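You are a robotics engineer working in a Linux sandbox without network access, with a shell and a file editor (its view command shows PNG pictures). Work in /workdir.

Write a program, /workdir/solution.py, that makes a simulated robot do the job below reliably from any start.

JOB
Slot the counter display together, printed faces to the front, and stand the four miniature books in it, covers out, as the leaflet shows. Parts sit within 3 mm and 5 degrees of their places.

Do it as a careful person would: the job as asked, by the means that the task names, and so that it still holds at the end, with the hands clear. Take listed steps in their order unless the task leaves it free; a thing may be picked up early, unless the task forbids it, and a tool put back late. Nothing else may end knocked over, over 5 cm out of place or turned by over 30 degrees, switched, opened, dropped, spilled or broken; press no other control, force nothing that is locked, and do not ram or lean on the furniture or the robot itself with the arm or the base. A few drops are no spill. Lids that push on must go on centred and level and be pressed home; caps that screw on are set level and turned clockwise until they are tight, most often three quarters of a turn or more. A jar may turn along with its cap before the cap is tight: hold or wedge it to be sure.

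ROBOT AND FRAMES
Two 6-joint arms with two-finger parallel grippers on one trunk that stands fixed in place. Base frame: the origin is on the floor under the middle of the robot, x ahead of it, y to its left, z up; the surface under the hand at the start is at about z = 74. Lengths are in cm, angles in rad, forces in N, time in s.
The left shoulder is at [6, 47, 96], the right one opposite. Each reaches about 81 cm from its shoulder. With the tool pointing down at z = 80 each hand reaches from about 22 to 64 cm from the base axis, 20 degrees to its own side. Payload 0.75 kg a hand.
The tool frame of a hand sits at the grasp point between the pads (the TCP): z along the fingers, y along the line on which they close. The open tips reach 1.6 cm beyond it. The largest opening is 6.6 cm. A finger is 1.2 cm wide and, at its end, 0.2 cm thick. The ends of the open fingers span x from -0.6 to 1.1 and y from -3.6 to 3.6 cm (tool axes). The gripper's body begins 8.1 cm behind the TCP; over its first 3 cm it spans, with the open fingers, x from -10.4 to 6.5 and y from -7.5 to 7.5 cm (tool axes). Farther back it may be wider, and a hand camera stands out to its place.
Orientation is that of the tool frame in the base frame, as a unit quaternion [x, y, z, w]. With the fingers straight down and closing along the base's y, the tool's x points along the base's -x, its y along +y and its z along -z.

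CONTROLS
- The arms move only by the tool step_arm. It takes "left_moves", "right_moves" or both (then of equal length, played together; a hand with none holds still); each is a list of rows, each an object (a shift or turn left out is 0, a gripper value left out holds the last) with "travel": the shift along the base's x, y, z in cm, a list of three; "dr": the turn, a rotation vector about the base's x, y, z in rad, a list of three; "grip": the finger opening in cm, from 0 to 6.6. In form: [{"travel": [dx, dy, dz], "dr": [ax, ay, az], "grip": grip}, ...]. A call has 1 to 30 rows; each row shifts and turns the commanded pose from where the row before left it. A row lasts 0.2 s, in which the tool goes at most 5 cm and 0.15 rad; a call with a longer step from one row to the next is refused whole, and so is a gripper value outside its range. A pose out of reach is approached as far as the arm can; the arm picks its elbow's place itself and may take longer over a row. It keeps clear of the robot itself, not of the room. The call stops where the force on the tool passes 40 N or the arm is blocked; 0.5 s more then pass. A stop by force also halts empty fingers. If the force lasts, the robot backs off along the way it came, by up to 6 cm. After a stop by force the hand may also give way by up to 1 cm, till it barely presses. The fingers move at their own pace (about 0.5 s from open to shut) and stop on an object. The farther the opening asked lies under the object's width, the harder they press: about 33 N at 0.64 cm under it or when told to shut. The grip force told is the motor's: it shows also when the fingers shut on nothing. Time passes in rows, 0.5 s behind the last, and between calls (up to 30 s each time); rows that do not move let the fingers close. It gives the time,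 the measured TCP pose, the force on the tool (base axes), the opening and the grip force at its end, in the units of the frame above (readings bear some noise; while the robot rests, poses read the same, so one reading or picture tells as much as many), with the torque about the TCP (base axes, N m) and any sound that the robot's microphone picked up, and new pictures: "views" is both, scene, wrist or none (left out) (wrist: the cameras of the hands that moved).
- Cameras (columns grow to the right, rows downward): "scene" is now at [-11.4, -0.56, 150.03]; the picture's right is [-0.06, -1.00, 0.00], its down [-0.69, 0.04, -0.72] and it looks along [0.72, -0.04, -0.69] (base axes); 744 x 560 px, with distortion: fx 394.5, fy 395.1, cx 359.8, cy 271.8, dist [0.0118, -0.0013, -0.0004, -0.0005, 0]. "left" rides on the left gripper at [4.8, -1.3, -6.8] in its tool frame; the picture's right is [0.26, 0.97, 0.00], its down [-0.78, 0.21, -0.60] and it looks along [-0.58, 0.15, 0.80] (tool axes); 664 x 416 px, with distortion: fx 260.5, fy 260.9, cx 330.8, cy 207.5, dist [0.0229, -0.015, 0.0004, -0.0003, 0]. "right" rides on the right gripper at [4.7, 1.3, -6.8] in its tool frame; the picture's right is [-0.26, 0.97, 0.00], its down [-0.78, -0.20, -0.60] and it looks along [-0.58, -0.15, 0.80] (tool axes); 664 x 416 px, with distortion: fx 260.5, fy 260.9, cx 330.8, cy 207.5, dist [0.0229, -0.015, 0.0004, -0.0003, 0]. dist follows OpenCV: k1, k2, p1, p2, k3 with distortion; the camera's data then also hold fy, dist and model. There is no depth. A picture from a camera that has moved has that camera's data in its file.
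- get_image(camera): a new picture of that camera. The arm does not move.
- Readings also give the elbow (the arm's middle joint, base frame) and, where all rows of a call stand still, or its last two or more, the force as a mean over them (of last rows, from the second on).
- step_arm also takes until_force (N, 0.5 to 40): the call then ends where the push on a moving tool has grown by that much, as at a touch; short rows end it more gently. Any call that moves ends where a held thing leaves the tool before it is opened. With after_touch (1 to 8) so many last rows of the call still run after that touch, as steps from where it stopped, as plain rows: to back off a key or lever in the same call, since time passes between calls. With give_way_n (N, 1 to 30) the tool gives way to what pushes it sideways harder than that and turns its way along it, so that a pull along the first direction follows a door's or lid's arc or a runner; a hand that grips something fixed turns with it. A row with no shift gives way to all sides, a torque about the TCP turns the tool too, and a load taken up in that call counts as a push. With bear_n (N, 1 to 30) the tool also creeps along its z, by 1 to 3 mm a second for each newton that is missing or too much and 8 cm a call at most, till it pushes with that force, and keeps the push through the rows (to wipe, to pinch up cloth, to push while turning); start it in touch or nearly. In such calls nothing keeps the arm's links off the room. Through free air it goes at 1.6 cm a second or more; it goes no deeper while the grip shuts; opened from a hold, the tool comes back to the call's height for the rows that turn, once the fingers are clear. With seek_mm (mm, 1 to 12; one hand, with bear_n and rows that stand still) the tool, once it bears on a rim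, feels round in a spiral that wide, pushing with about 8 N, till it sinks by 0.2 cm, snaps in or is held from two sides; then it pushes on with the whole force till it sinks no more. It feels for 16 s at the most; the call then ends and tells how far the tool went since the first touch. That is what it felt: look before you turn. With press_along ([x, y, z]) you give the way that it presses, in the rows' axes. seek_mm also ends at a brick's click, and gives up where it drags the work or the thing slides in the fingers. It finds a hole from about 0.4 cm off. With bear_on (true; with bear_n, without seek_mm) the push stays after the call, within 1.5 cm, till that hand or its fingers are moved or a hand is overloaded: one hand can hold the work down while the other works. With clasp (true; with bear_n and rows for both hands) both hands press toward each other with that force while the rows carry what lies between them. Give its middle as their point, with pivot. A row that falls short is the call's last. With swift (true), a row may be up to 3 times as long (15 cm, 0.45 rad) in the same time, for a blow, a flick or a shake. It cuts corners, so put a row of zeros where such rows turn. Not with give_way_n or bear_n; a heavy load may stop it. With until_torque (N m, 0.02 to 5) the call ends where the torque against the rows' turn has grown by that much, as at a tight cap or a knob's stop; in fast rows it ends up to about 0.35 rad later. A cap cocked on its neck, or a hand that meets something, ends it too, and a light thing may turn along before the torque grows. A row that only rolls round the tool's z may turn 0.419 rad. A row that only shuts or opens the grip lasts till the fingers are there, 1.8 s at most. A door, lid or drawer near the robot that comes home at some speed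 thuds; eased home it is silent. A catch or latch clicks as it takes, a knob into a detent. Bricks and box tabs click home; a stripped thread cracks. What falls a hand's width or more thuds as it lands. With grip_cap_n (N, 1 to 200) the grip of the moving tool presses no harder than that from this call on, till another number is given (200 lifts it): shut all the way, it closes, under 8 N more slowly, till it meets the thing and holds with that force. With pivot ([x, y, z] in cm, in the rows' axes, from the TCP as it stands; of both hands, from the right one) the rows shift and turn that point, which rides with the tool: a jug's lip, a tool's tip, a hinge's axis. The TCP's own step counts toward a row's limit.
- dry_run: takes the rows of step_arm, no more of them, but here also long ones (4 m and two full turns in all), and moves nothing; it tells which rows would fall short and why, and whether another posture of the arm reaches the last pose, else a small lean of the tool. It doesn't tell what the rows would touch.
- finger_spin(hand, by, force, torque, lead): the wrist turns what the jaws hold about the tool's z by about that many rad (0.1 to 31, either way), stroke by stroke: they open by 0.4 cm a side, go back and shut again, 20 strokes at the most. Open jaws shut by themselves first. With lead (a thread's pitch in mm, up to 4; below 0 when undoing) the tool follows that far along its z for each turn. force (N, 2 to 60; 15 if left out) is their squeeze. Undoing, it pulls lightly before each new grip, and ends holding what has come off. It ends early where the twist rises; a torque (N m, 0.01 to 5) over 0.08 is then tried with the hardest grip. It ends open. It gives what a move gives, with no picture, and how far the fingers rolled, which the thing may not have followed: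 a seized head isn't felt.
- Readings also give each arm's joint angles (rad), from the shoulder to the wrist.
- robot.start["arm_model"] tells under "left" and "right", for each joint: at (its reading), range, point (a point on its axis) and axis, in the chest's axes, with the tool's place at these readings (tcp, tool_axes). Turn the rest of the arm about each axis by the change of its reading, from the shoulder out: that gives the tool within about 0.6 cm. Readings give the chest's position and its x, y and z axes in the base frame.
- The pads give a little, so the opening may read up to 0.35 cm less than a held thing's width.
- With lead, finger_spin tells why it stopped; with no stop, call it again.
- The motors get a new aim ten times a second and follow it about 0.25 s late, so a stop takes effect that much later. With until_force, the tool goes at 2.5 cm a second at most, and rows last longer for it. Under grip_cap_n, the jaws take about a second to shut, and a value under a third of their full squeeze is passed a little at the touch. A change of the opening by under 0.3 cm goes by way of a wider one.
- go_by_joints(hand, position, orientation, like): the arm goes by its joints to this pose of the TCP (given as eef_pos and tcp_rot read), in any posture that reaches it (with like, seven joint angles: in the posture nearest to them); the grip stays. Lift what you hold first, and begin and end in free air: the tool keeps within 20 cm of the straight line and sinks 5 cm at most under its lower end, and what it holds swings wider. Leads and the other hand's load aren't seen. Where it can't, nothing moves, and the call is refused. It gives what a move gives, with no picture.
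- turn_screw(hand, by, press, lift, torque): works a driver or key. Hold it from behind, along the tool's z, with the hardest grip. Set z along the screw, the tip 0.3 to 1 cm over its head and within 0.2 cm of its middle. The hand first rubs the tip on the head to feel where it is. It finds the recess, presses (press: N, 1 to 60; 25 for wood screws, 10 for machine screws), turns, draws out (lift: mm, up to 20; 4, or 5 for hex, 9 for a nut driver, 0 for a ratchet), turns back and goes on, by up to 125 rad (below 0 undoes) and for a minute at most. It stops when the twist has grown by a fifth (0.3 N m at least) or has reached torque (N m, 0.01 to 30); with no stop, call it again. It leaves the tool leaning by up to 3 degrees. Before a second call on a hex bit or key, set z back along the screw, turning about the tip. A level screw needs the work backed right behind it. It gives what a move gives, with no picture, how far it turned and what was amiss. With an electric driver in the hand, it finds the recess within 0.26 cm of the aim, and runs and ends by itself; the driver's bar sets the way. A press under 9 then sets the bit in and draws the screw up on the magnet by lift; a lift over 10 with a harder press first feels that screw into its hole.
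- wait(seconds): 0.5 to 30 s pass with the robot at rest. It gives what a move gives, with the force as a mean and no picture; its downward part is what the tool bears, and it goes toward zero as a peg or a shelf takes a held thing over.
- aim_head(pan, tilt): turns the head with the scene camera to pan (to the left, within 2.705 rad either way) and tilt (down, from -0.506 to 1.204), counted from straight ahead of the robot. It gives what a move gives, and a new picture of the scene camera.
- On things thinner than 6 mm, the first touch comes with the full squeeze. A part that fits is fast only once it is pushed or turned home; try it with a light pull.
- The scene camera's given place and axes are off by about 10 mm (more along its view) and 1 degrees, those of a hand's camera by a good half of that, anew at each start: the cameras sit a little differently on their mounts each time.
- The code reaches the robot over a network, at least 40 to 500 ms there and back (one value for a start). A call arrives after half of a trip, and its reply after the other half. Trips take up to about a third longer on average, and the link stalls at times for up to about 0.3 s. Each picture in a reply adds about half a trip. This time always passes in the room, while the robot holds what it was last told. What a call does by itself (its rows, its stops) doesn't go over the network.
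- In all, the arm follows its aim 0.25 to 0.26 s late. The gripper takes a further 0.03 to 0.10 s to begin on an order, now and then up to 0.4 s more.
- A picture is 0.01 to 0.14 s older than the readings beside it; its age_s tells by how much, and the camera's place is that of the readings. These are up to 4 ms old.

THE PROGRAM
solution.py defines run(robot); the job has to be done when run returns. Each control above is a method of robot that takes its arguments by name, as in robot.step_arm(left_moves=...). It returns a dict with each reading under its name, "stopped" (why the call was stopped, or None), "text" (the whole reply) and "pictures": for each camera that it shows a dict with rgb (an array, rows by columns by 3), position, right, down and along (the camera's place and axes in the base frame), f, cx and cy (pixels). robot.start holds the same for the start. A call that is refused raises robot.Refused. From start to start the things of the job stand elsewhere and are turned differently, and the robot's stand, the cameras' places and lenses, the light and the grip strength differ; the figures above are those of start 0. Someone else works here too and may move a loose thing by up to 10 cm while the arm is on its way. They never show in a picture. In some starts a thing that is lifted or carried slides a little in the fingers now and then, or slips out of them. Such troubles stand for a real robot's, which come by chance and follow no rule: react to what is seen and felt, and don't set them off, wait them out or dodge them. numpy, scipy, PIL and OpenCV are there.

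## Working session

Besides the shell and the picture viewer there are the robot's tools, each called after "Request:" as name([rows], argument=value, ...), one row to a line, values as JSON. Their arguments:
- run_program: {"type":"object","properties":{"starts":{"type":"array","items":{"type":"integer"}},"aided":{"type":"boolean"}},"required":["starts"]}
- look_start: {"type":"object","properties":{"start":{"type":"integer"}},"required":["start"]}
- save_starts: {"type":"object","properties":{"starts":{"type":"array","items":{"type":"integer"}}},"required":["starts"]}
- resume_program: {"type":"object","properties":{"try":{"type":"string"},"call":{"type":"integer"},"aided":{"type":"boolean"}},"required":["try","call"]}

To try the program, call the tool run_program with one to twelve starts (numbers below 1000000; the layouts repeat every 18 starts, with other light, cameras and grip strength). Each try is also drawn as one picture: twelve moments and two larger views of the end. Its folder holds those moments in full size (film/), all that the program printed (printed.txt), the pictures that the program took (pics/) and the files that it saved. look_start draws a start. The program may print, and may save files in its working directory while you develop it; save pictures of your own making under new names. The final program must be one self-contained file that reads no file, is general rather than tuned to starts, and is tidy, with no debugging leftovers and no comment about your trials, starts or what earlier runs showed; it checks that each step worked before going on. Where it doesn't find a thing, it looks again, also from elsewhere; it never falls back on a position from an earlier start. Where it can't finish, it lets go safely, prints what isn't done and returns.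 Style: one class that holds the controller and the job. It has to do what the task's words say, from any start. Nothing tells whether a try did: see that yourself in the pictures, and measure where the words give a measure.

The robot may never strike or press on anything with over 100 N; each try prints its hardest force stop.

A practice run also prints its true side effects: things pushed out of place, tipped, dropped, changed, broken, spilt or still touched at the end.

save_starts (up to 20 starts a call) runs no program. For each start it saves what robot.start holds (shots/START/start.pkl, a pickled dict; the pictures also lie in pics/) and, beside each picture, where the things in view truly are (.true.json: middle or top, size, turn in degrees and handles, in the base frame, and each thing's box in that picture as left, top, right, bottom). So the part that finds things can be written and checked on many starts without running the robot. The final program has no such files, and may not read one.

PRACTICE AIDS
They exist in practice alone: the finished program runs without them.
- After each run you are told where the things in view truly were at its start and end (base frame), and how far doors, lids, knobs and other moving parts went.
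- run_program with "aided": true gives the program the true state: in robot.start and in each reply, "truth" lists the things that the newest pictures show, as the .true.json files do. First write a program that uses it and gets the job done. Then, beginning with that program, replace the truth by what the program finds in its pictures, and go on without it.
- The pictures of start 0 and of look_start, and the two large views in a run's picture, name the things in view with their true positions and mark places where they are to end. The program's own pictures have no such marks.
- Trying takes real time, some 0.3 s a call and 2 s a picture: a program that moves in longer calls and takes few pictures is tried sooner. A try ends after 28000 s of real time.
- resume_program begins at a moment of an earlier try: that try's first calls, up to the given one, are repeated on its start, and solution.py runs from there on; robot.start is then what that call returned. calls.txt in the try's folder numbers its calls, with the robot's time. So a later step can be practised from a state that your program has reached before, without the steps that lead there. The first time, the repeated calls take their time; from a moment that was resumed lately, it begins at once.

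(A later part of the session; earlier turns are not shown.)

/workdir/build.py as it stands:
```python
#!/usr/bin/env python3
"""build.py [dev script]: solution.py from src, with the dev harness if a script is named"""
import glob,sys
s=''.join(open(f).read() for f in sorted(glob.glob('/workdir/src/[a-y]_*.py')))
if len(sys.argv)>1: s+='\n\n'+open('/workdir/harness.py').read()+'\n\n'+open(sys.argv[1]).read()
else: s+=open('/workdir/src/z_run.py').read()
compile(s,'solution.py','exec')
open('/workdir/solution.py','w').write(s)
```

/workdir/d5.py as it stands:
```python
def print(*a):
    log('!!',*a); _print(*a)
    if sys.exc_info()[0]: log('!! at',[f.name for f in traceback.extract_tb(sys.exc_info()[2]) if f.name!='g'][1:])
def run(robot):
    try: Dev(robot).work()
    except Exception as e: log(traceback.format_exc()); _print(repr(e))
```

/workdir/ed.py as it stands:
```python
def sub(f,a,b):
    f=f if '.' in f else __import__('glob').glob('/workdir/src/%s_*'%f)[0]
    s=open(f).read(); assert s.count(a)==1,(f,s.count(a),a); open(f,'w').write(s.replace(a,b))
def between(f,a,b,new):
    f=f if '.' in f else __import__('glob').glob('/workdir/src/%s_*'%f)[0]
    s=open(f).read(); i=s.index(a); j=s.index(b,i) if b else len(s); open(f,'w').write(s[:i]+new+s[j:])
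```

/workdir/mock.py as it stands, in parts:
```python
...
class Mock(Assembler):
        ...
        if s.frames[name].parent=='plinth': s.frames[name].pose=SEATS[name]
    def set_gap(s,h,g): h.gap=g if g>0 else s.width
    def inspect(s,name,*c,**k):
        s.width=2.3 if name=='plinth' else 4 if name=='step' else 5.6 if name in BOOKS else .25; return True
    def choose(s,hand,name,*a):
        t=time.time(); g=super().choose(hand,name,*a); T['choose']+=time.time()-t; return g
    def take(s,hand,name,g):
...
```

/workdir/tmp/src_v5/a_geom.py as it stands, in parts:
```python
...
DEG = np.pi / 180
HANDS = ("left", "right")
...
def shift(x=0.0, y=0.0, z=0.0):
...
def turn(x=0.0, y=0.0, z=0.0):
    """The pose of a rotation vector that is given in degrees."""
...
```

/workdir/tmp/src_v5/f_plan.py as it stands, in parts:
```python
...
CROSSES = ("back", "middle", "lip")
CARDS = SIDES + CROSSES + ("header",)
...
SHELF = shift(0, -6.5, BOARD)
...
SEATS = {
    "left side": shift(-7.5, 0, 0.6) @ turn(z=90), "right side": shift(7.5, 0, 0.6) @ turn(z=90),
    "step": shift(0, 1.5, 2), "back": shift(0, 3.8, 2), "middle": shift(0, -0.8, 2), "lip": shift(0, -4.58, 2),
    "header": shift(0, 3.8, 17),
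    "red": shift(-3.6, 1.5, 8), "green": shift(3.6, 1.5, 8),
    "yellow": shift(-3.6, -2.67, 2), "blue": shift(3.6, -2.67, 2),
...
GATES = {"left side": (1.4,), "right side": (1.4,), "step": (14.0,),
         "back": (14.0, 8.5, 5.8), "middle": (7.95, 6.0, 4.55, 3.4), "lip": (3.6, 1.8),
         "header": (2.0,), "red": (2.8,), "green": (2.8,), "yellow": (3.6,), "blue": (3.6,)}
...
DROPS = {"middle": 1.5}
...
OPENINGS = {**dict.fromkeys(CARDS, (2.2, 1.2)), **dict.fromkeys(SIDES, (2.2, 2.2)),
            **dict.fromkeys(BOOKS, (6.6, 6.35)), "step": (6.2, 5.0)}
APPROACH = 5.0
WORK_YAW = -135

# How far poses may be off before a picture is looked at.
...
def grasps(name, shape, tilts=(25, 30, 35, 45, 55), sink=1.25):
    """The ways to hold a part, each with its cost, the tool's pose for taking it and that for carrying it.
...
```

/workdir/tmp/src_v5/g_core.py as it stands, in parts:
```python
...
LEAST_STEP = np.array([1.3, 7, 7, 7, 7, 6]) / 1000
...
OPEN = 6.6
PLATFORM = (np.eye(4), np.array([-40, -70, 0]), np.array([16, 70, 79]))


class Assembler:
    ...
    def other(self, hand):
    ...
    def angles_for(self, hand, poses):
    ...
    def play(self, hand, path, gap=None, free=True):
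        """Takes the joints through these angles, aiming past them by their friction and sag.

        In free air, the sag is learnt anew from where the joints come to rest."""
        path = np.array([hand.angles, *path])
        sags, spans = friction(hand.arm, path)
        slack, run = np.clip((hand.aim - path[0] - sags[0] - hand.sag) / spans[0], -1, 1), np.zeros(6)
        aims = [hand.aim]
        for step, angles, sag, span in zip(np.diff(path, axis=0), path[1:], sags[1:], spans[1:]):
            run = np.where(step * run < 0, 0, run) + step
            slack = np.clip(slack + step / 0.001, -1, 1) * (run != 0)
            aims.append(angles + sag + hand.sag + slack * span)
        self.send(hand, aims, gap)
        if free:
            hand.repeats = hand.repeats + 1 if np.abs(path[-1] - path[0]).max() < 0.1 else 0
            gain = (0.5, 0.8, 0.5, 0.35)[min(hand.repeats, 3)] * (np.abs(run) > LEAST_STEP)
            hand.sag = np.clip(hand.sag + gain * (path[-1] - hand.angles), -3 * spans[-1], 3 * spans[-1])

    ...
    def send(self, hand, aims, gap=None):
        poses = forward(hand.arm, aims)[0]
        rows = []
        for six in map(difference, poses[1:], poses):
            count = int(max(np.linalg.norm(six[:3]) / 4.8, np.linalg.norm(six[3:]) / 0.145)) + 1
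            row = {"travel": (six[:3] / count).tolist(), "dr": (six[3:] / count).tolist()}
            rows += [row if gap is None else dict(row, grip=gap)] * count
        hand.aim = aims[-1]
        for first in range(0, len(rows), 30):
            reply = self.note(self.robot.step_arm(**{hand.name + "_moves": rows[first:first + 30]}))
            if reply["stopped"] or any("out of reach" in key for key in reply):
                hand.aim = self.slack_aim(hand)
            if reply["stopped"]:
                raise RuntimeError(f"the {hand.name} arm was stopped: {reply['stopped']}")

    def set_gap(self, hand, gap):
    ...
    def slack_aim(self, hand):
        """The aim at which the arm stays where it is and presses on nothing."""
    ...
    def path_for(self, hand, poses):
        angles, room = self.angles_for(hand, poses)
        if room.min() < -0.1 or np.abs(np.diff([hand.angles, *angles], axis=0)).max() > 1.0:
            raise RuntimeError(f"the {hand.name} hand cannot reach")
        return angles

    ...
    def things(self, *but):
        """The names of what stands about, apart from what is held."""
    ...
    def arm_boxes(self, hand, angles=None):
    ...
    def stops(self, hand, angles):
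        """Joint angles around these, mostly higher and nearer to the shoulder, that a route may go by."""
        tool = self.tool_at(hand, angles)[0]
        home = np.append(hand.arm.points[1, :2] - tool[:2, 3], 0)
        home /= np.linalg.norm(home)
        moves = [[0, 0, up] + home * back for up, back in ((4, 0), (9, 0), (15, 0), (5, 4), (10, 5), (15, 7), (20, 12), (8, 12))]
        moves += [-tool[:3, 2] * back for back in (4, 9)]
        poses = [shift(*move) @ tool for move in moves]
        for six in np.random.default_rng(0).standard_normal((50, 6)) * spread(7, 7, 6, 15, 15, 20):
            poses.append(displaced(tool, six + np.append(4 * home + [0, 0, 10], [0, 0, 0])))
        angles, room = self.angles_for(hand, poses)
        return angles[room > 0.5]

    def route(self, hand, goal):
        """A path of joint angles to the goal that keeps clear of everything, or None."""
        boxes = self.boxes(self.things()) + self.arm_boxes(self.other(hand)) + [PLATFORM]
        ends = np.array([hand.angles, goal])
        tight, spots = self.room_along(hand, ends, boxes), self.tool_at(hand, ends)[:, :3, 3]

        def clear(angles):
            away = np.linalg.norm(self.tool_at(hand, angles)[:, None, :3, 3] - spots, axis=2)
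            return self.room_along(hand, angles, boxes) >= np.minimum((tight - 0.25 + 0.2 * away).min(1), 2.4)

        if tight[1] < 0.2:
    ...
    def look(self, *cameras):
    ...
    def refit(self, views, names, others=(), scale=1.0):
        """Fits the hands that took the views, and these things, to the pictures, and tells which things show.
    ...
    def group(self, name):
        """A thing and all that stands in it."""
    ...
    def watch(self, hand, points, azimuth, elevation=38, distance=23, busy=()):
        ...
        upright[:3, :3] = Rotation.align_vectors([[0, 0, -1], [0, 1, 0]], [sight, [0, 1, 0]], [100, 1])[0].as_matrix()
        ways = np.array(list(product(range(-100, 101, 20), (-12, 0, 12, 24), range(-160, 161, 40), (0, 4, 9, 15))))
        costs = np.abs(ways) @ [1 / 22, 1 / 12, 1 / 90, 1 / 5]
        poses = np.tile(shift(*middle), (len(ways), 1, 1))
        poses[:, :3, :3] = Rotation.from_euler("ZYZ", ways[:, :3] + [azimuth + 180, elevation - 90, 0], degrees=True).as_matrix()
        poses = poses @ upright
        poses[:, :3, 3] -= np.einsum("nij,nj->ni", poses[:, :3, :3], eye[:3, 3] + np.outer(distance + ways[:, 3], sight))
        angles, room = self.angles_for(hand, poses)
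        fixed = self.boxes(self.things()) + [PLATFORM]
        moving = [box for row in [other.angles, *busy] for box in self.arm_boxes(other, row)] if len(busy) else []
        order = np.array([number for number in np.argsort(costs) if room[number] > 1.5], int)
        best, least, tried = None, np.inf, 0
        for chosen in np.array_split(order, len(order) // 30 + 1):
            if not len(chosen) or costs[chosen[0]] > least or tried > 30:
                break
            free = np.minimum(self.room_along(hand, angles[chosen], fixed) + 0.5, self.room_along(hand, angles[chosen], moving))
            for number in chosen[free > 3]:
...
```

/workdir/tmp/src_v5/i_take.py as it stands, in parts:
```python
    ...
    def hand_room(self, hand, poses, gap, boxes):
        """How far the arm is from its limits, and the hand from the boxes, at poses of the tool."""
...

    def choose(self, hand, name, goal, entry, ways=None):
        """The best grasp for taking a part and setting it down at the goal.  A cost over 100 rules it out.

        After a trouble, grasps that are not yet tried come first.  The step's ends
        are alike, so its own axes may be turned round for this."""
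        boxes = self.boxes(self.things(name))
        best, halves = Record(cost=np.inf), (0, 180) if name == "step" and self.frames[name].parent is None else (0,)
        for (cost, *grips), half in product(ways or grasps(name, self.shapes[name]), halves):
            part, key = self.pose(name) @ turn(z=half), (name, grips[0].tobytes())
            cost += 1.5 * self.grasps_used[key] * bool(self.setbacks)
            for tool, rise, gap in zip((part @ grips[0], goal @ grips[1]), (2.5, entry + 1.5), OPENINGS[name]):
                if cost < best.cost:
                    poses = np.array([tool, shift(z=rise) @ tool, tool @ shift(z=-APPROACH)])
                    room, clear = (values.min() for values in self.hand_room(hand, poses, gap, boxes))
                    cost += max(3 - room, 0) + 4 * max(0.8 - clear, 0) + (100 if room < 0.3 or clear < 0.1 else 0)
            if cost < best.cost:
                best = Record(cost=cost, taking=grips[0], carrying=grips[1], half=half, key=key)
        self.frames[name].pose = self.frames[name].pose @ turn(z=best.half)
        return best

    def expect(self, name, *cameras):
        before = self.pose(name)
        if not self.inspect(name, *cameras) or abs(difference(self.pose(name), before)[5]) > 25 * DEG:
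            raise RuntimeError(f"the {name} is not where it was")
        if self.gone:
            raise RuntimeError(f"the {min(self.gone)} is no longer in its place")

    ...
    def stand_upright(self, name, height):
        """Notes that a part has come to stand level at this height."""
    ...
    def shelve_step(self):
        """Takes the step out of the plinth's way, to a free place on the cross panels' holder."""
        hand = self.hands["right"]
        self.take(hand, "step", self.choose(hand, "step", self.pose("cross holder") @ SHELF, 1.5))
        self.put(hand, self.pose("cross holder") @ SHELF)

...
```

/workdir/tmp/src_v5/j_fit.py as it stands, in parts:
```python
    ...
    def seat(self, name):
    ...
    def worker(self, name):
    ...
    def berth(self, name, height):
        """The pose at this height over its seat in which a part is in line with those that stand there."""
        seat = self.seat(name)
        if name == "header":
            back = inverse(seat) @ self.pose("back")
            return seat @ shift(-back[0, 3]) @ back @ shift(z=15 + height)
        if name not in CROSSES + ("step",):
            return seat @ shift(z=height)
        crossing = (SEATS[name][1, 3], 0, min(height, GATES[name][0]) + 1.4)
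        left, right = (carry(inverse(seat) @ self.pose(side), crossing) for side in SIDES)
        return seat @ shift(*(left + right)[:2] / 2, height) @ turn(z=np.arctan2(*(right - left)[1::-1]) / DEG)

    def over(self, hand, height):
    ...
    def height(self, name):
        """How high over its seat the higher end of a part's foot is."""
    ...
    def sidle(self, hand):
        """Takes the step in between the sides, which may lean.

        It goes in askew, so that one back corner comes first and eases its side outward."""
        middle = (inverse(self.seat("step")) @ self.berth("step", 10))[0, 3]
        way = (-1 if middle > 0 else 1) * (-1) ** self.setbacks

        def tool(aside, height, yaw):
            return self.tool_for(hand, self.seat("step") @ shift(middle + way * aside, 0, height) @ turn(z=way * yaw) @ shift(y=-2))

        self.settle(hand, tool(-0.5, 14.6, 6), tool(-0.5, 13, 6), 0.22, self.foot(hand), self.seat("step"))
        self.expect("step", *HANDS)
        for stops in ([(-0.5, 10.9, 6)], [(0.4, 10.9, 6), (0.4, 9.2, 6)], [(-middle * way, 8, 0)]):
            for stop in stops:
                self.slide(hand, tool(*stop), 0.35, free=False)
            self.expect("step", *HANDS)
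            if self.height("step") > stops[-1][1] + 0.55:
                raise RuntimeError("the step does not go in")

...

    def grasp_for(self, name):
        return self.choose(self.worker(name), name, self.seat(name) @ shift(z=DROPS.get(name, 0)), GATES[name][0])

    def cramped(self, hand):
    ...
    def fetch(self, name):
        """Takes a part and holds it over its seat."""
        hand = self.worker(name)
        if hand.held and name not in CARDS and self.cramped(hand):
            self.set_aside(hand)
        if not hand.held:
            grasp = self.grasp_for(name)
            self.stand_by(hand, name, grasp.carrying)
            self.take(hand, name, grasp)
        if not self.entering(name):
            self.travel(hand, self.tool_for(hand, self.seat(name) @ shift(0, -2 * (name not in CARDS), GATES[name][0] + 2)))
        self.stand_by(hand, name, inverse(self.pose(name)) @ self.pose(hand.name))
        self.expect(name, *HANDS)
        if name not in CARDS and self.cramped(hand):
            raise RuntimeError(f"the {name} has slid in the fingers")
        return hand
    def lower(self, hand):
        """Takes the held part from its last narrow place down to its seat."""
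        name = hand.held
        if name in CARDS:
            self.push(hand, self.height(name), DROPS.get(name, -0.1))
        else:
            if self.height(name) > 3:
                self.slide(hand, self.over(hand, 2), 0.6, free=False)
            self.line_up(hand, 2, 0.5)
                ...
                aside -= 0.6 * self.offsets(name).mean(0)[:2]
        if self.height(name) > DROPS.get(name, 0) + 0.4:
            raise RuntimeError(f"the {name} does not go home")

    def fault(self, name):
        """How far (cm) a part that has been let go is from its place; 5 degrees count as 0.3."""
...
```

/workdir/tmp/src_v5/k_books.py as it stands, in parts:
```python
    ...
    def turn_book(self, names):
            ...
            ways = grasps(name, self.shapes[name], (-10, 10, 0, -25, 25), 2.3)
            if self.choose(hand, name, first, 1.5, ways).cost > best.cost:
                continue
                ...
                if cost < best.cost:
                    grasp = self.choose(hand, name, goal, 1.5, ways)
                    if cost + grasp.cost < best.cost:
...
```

```bash
cd /workdir && cat > p1.py <<'EOF'
from ed import *
sub('g','PLATFORM = (np.eye(4), np.array([-40, -70, 0]), np.array([16, 70, 79]))\n',
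'''
# The robot's platform and the pedestals of its arms.
BODY = [(np.eye(4), *box) for box in np.array([[(-40, -70, 0), (17.5, 70, 82.5)],
                                               [(-2, 39, 0), (14, 55, 100)], [(-2, -55, 0), (14, -39, 100)]])]
''')
sub('g','self.arm_boxes(self.other(hand)) + [PLATFORM]','self.arm_boxes(self.other(hand)) + BODY')
sub('g','self.boxes(self.things()) + [PLATFORM]','self.boxes(self.things()) + BODY')
sub('g','''            if reply["stopped"] or any("out of reach" in key for key in reply):
                hand.aim = self.slack_aim(hand)
            if reply["stopped"]:
                raise RuntimeError(f"the {hand.name} arm was stopped: {reply['stopped']}")
''','''            if why := reply["stopped"] or next((key for key in reply if "out of reach" in key), None):
                hand.aim = self.slack_aim(hand)
                raise RuntimeError(f"the {hand.name} arm was stopped: {why}")
''')
sub('g','np.random.default_rng(0).standard_normal','np.random.default_rng(self.setbacks).standard_normal')
sub('g','        return angles[room > 0.5]','        return angles[room > 1.5]')
sub('g','''            gain = (0.5, 0.8, 0.5, 0.35)[min(hand.repeats, 3)] * (np.abs(run) > LEAST_STEP)
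''','''            slid = (np.maximum(np.abs(run), np.abs(path[-1] - path[0])) > LEAST_STEP) & (slack != 0)
            gain = (0.5, 0.8, 0.5, 0.35)[min(hand.repeats, 3)] * slid
''')
sub('i','''        angles, room = self.angles_for(hand, poses)
        return room, np.minimum.reduce(''','''        (angles, room), boxes = self.angles_for(hand, poses), boxes + BODY
        return room, np.minimum.reduce(''')
between('i','    def choose(self','    def expect(self','''    def choose(self, hand, name, goal, entries=(LIFT,), ways=None):
        """The best grasp for taking a part and setting it down at the goal.  A cost over 100 rules it out.

        entries are poses that the part passes, in the goal's axes.  After a trouble, grasps that are
        not yet tried come first.  The step's ends are alike, so its own axes may be turned round."""
        boxes = self.boxes(self.things(name))
        best, halves = Record(cost=np.inf), (0, 180) if name == "step" and self.frames[name].parent is None else (0,)
        for (cost, *grips), half in product(ways or grasps(name, self.shapes[name]), halves):
            key = name, grips[0].tobytes()
            cost += 1.5 * self.grasps_used[key] * bool(self.setbacks)
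            for place, passes, grip, gap in zip((self.pose(name) @ turn(z=half), goal), ((LIFT,), entries), grips, OPENINGS[name]):
                if cost < best.cost:
                    poses = place @ np.array([grip, grip @ shift(z=-APPROACH), *(pose @ grip for pose in passes)])
                    room, clear = (values.min() for values in self.hand_room(hand, poses, gap, boxes))
                    cost += max(3 - room, 0) + 3 * max(1.5 - room, 0) + 4 * max(0.8 - clear, 0)
                    cost += 100 * (room < 0.3 or clear < 0.1)
            if cost < best.cost:
                best = Record(cost=cost, taking=grips[0], carrying=grips[1], half=half, key=key)
        self.frames[name].pose = self.frames[name].pose @ turn(z=best.half)
        return best

''')
sub('f','APPROACH = 5.0\n','APPROACH = 5.0\nLIFT = shift(z=2.8)\n')
sub('i','self.pose("cross holder") @ SHELF, 1.5))','self.pose("cross holder") @ SHELF))')
sub('k','self.choose(hand, name, first, 1.5, ways)','self.choose(hand, name, first, ways=ways)')
sub('k','self.choose(hand, name, goal, 1.5, ways)','self.choose(hand, name, goal, ways=ways)')
sub('j','''    def grasp_for(self, name):
        return self.choose(self.worker(name), name, self.seat(name) @ shift(z=DROPS.get(name, 0)), GATES[name][0])
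''','''    def porch(self, name):
        """Where a part waits before it goes in, in its seat's axes."""
        return shift(0, -2 * (name not in CARDS), GATES[name][0] + 2)

    def grasp_for(self, name):
        entries = [self.porch(name) @ turn(z=yaw) for yaw in ((-7, 7) if name == "step" else (0,))]
        return self.choose(self.worker(name), name, self.seat(name) @ shift(z=DROPS.get(name, 0)), entries)
''')
sub('j','self.seat(name) @ shift(0, -2 * (name not in CARDS), GATES[name][0] + 2)))','self.seat(name) @ self.porch(name)))')
sub('j','(0.4, 9.2, 6)], [(-middle * way, 8, 0)]','(0.4, 8.7, 6)], [(-middle * way, 7.8, 0)]')
sub('j','stops[-1][1] + 0.55','stops[-1][1] + 0.85')
sub('f','"back": (14.0, 8.5, 5.8)','"back": (14.0, 8.5, 5.45)')
sub('j','''        if self.height(name) > DROPS.get(name, 0) + 0.4:
''','''        if self.height(name) > (min(GATES[name][-1] - 0.6, 3) if name in CROSSES else 0.4):
''')
sub('j','''        """Takes the held part from its last narrow place down to its seat."""''',
'''        """Takes the held part from its last narrow place down to its seat.  A cross panel may slide the last of the way by itself."""''')
sub('j','''        if name in CARDS:
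            self.frames[name].pose = shift(z=-0.7 * DROPS.get(name, 0)) @ self.frames[name].pose
        else:
            self.stand_upright(name, SEATS[name][2, 3])
''','''        if name not in CARDS:
            self.stand_upright(name, SEATS[name][2, 3])
        elif self.height(name) > 0.6:
            self.land(name)
''')
sub('j','''    def fault(self, name):''','''    def land(self, name):
        """Looks whether a card that was let go over its seat has slid home or still hangs."""
        views, found = self.look(*HANDS), []
        for pose in (SEATS[name], self.frames[name].pose):
            self.frames[name].pose = pose
            result = self.refit(views, self.group("plinth"))
            found.append((result.share[name], self.frames[name].pose))
        self.frames[name].pose = max(found, key=lambda entry: entry[0])[1]

    def fault(self, name):''')
EOF
python3 p1.py && W=230 ./lg2 024_start67 | awk '/TAKE middle/,/RECOVER/' | cut -c1-230 | head -50
```

```text
[255 477s] TAKE middle cost 1.7 tilt 10
[256 483s] reckon right [3. 0 -10. 0 3. 3.]
[258 483s] fit#58 right+scene middle 109/0.96 moved [.06 -.02 -.01 -.23 .01 .15] err [.17 -.08 -.01] .5 1.2s
[259 487s] stroke r miss [-.07 -.04 .15] rot [. -.6 -.3]
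[261 487s] fit#59 right+scene middle 132/0.77 cross holder 370/0.46 moved [.02 .06 -.01 .11 -.02 -.07] err [.22 -.1 -.02] .4 1.1s
[262 493s] THRUST r miss [-.02 -.02 .02] rot [. -.1 .3]
[263 494s] gap right .0 -> .18
[267 515s] reckon right [. 0 . 15. 0 -2.]
[269 515s] fit#60 left+right middle 283/0.95 moved [.27 .05 -.42 .23 -3.44 -.01] err [.1 .03 .15] .5 2.5s
[270 519s] stroke r miss [-.05 .18 -.01] rot [.2 .3 -.1]
[271 521s] stroke r miss [-.08 .11 .11] rot [.2 .4 -.1]
[272 524s] stroke r miss [.01 .13 .14] rot [.2 .3 -.1]
[273 526s] stroke r miss [-.02 .19 .09] rot [.2 .3 -.1]
[275 526s] fit#61 left+right middle 293/0.90 moved [.03 -.08 -.03 -.4 .03 .05] err [.12 .08 .05] .6 1.1s
[275 526s] LINED middle ends [-.06 .19 8.5] [-.06 0 8.41] lean -.2 mid [-.03 .11 8.46] true [.01 .16 8.4] yaw -1 tilt 0 Fz .8
[276 531s] THRUST r miss [-.08 .08 .08] rot [-.2 .3 .]
[278 531s] fit#62 left+right middle 286/0.88 moved [.03 -.02 -.03 -.22 -.04 -.01] err [.14 .06 .09] -.3 1.2s
[278 531s] PUSHED to 7.35 middle ends [-.09 .09 7.43] [-.09 -.05 7.37] lean -.4 mid [-.07 .05 7.4] true [-.06 .1 7.3] yaw 0 tilt 0 Fz .4
[279 535s] THRUST r miss [-.12 .01 .61] rot [-.6 .4 -.1]
[280 538s] wiggle .25 [-.22 .06 6.05] [-.22 -.13 5.94]
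[281 542s] wiggle .35 [-.35 .03 6.16] [-.35 -.16 5.96]
[283 542s] fit#63 left+right middle 277/0.85 moved [.01 -.02 -.14 -.06 0 -.13] err [.1 .17 -.08] .3 1.4s
[283 542s] PUSHED to 5.40 middle ends [-.09 .18 6.03] [-.09 .04 5.83] lean -.6 mid [-.03 .16 5.93] true [-.2 .11 6.] yaw -1 tilt 0 Fz 11.0
[284 546s] stroke r miss [-.06 .18 .19] rot [0 .1 -.1]
[285 547s] stroke r miss [.06 .11 .23] rot [.1 -.1 .]
[286 549s] stroke r miss [.11 .08 -.1] rot [. -.1 .2]
[287 551s] stroke r miss [-.07 .17 .26] rot [.1 .2 .2]
[289 551s] fit#64 left+right middle 284/0.89 step 70/0.44 moved [-.15 -.07 -.03 -.58 .77 -.12] err [.09 .14 -.13] .4 1.1s
[290 555s] stroke r miss [-.02 .3 .11] rot [. 0 -.3]
[291 557s] stroke r miss [.05 .32 -.02] rot [. -.1 -.4]
[292 559s] stroke r miss [-.06 .17 .19] rot [0 .1 -.3]
[293 560s] stroke r miss [.02 .31 -.15] rot [0 0 -.4]
[295 560s] fit#65 left+right middle 278/0.88 moved [.14 -.04 .07 .01 -.74 .28] err [.15 .09 -.04] .0 2.0s
[296 564s] stroke r miss [-.01 .18 .13] rot [-.3 .2 -.2]
[297 566s] stroke r miss [.04 .16 -.03] rot [-.3 .1 -.2]
[298 568s] stroke r miss [.1 .17 -.05] rot [-.3 0 -.2]
[299 570s] stroke r miss [.05 .17 .08] rot [-.3 .1 -.3]
[301 570s] fit#66 left+right middle 279/0.88 step 71/0.45 moved [.01 .07 .04 .24 -.26 -.13] err [.11 .08 -.04] -.3 2.1s
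[301 570s] LINED middle ends [-.1 .33 6.54] [-.11 .02 6.6] lean -.1 mid [-.12 .18 6.57] true [-.28 .04 6.6] yaw -1 tilt 1 Fz .3
[302 575s] THRUST r miss [-.22 .16 .67] rot [-.3 .6 -.5]
[303 578s] wiggle .25 [-.24 .28 6.05] [-.24 -.02 5.88]
[304 581s] wiggle .35 [-.24 .13 6.01] [-.24 -.12 5.82]
[306 581s] fit#67 left+right middle 254/0.91 moved [-.1 .02 -.06 -.1 .58 -.26] err [.09 .14 -.15] -.3 4.7s
[306 581s] PUSHED to 5.40 middle ends [-.1 .29 6.03] [-.11 .05 5.68] lean -.4 mid [0 .2 5.86] true [-.36 -.02 6.] yaw -1 tilt 1 Fz 8.5
[307 585s] stroke r miss [-.08 .13 .23] rot [-.2 .4 -.3]
[308 587s] stroke r miss [.01 .03 .21] rot [-.1 .2 -.4]
[310 587s] fit#68 left+right middle 282/0.95 step 83/0.38 moved [.19 .06 .01 .24 -1.04 .07] err [.04 .11 .06] .6 1.1s
[310 587s] LINED middle ends [-.09 .14 6.56] [-.1 -.23 6.79] lean .1 mid [-.16 -.05 6.67] true [-.37 -.16 6.6] yaw -2 tilt 2 Fz 2.3
[311 592s] THRUST r miss [.05 .05 .1] rot [-.2 -.1 -.6]
[313 592s] fit#69 left+right middle 280/0.92 moved [.14 .01 .08 .32 -1. .1] err [.06 .03 .08] -.3 2.3s
```

```bash
cd /workdir && cat > p2.py <<'EOF'
from ed import *
sub('j','''        """The pose at this height over its seat in which a part is in line with those that stand there."""
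        seat = self.seat(name)
''','''        """The pose at this height over its seat in which a part is in line with those that stand there.

        The middle panel keeps a little to the front till it has passed the step's edge."""
        seat = self.seat(name)
''')
sub('j','''        return seat @ shift(*(left + right)[:2] / 2, height) @ turn(z=np.arctan2(*(right - left)[1::-1]) / DEG)
''','''        middle = (left + right)[:2] / 2 - [0, 0.12 * (name == "middle" and height > 5)]
        return seat @ shift(*middle, height) @ turn(z=np.arctan2(*(right - left)[1::-1]) / DEG)
''')
EOF
python3 p2.py && ./build.py d5.py && (time python3 mock.py "m.assemble(); m.withdraw()" 0 1 2 3 4 5 6 7 8 > tmp/m1.txt 2>&1 & python3 mock.py "m.assemble(); m.withdraw()" 9 10 11 12 13 14 15 16 17 > tmp/m2.txt 2>&1; wait); cut -c1-420 tmp/m1.txt tmp/m2.txt
```

```text
Traceback (most recent call last):
  File "/workdir/mock.py", line 49, in <module>
    try: exec(sys.argv[1])
         ~~~~^^^^^^^^^^^^^
  File "<string>", line 1, in <module>
  File "<string>", line 1968, in assemble
  File "<string>", line 1884, in fit_in
  File "<string>", line 1847, in land
  File "<string>", line 1241, in look
AttributeError: 'types.SimpleNamespace' object has no attribute 'get_image'
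Traceback (most recent call last):
  File "/workdir/mock.py", line 49, in <module>
    try: exec(sys.argv[1])
         ~~~~^^^^^^^^^^^^^
  File "<string>", line 1, in <module>
  File "<string>", line 1968, in assemble
  File "<string>", line 1884, in fit_in
  File "<string>", line 1847, in land
  File "<string>", line 1241, in look
AttributeError: 'types.SimpleNamespace' object has no attribute 'get_image'
real	0m11.519s
user	0m10.970s
sys	0m0.190s
```

```bash
cd /workdir && sed -i 's/^    def set_gap(s,h,g): h.gap=g if g>0 else s.width/    def land(s,n): pass\n&/' mock.py && (time python3 mock.py "m.assemble(); m.withdraw()" 0 1 2 3 4 5 6 7 8 > tmp/m1.txt 2>&1 & python3 mock.py "m.assemble(); m.withdraw()" 9 10 11 12 13 14 15 16 17 > tmp/m2.txt 2>&1; wait); cut -c1-420 tmp/m1.txt tmp/m2.txt
```

```text
0 [36. -5.] 464s 192p 24cpu step:0.0 t0 | put [  6. -28.] -87 | drag 53 r2.8 | left:0.8 t20 | righ:1.2 t30 | step:1.2 t0 | back:1.8 t30 | midd:0.3 t0 | lip:2.2 t0 | head:0.7 t10 | red:0.9 t35 | yell:2.0 t35 | gree:1.2 t35 | blue:2.0 t35
1 [36.   1.5] 476s 192p 23cpu drag 81 r1.5 | drag 59 r2.8 | left:0.4 t10 | righ:0.8 t10 | step:4.0 t20 | back:6.0 t46 | midd:1.4 t10 | lip:2.6 t10 | head:0.9 t20 | red:0.9 t35 | yell:2.6 t25 | blue:2.0 t35 | gree:2.7 t25
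2 [36.73 -0.77] 529s 192p 25cpu step:0.0 t0 | put [  4. -22.] -95 | drag 117 r2.6 | left:0.6 t10 | righ:0.8 t20 | step:1.9 t10 | back:0.8 t20 | midd:0.3 t10 | lip:2.4 t0 | head:0.4 t10 | yell:2.2 t30 | gree:0.9 t35 | blue:2.0 t35 | red:1.5 t35
Traceback (most recent call last):
  File "/workdir/mock.py", line 50, in <module>
    try: exec(sys.argv[1])
         ~~~~^^^^^^^^^^^^^
  File "<string>", line 1, in <module>
  File "<string>", line 1968, in assemble
  File "<string>", line 1936, in next_book
  File "/workdir/mock.py", line 30, in turn_book
    def turn_book(s,n): s.out.append('TURN'); super().turn_book(n)
                                              ~~~~~~~~~~~~~~~~~^^^
  File "<string>", line 1912, in turn_book
TypeError: Mock.choose() got an unexpected keyword argument 'ways'
9 [36.  -2.5] 434s 186p 24cpu drag 77 r2.7 | left:0.8 t20 | righ:1.2 t30 | step:1.5 t10 | back:1.0 t20 | midd:0.0 t0 | lip:2.2 t0 | head:0.7 t10 | red:0.9 t35 | yell:2.2 t35 | gree:1.2 t35 | blue:2.0 t35
10 [36. -1.] 452s 186p 26cpu drag 4 r2.8 | left:0.4 t10 | righ:0.8 t20 | step:1.5 t10 | back:6.1 t31 | midd:0.3 t10 | lip:2.2 t0 | head:0.7 t10 | red:0.9 t35 | yell:2.2 t30 | gree:1.2 t35 | blue:2.0 t35
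11 [36. -6.] 429s 186p 24cpu drag 22 r3.8 | left:0.8 t20 | righ:1.5 t30 | step:1.0 t0 | back:3.2 t30 | midd:0.7 t10 | lip:2.2 t0 | head:0.5 t0 | red:0.9 t35 | yell:2.0 t35 | gree:1.2 t35 | blue:2.0 t35
12 [36.  -5.5] 447s 192p 23cpu drag -145 r1.8 | drag -30 r1.8 | left:0.8 t20 | righ:1.2 t30 | step:1.0 t0 | back:2.9 t21 | midd:0.3 t0 | lip:2.2 t0 | head:0.7 t10 | red:0.9 t35 | yell:2.2 t35 | gree:2.0 t35 | blue:2.0 t35
13 [36.  5.] 522s 192p 20cpu step:0.0 t0 | put [  4. -14.] -91 | drag -128 r2.6 | left:0.0 t0 | righ:0.4 t10 | step:3.6 t20 | back:1.0 t30 | midd:1.3 t10 | lip:3.0 t20 | head:1.0 t30 | red:0.9 t35 | yell:2.5 t30 | gree:1.2 t35 | blue:2.2 t30
14 [36.   2.5] 483s 186p 17cpu drag 44 r2.0 | left:0.8 t20 | righ:0.4 t10 | step:4.1 t20 | back:2.0 t45 | midd:0.8 t10 | lip:2.6 t10 | head:0.7 t20 | red:0.9 t35 | yell:2.2 t30 | gree:1.2 t35 | blue:2.0 t35
15 [36. -5.] 427s 186p 19cpu drag 132 r2.4 | left:0.8 t20 | righ:1.2 t30 | step:1.2 t0 | back:0.8 t10 | midd:0.3 t0 | lip:2.2 t0 | head:0.7 t10 | yell:2.0 t35 | gree:0.9 t35 | blue:2.0 t35 | red:2.0 t25
16 [36. -2.] 474s 192p 22cpu step:0.0 t0 | put [  6. -27.] -87 | drag -72 r1.6 | left:0.4 t10 | righ:0.8 t20 | step:1.5 t10 | back:1.3 t30 | midd:0.3 t10 | lip:2.2 t0 | head:0.7 t10 | red:0.9 t35 | yell:2.2 t30 | gree:1.2 t35 | blue:2.0 t35
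17 [36. -6.] 433s 186p 19cpu drag -73 r4.0 | left:0.8 t20 | righ:1.5 t30 | step:1.0 t0 | back:1.6 t30 | midd:0.3 t0 | lip:2.2 t0 | head:0.5 t0 | red:0.9 t35 | yell:2.0 t35 | gree:1.2 t35 | blue:2.0 t35
real	1m35.912s
user	1m35.162s
sys	0m0.216s
```

```bash
cd /workdir && sed -i 's/def choose(s,hand,name,\*a):/def choose(s,hand,name,*a,**k):/; s/g=super().choose(hand,name,\*a);/g=super().choose(hand,name,*a,**k);/' mock.py && (python3 mock.py "m.assemble(); m.withdraw()" 3 4 5 > tmp/m1.txt 2>&1 & python3 mock.py "m.assemble(); m.withdraw()" 6 7 8 > tmp/m2.txt 2>&1; wait); cut -c1-420 tmp/m1.txt tmp/m2.txt
```

```text
3 [ 36. -10.] 479s 200p 27cpu step:0.0 t0 | put [  8. -27.] -77 | drag -111 r2.7 | left:1.2 t30 | righ:2.0 t50 | step:1.0 t0 | back:0.3 t0 | midd:0.3 t0 | lip:2.4 t0 | head:0.3 t0 | yell:2.0 t35 | gree:0.9 t35 | blue:2.0 t35 | TURN | red:0.0 t0 | put [-0. -0.] -100 | red:1.2 t35
4 [ 36. -10.] 428s 186p 25cpu drag 52 r2.6 | left:1.6 t40 | righ:2.0 t50 | step:1.0 t0 | back:6.4 t15 | midd:0.3 t0 | lip:2.5 t0 | head:0.3 t0 | red:0.9 t35 | yell:2.0 t35 | gree:1.2 t35 | blue:2.0 t35
5 [36. -7.] 447s 192p 15cpu drag -125 r2.0 | drag -32 r2.7 | left:1.1 t20 | righ:1.6 t40 | step:1.0 t0 | back:1.4 t20 | midd:0.3 t0 | lip:2.2 t0 | head:0.3 t0 | red:0.9 t35 | yell:2.0 t35 | gree:1.2 t35 | blue:2.0 t35
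6 [36. -6.] 432s 186p 17cpu drag -74 r3.8 | left:0.8 t20 | righ:1.5 t30 | step:1.0 t0 | back:1.3 t30 | midd:0.3 t0 | lip:2.2 t0 | head:0.5 t0 | red:0.9 t35 | yell:2.5 t35 | gree:1.2 t35 | blue:2.0 t35
7 [36. -6.] 447s 192p 23cpu step:0.0 t0 | put [  4. -28.] -80 | drag -21 r3.2 | left:0.8 t20 | righ:1.5 t30 | step:1.0 t0 | back:0.7 t10 | midd:0.3 t0 | lip:2.2 t0 | head:0.5 t0 | red:0.9 t35 | yell:2.0 t35 | gree:1.2 t35 | blue:2.0 t35
8 [36. -6.] 460s 192p 18cpu step:0.0 t0 | put [ 2. -4.] -80 | drag -48 r2.7 | left:0.8 t20 | righ:1.5 t30 | step:1.0 t0 | back:7.1 t25 | midd:0.8 t10 | lip:2.2 t0 | head:0.5 t0 | red:0.9 t35 | yell:2.6 t25 | gree:2.0 t25 | blue:2.0 t35
```

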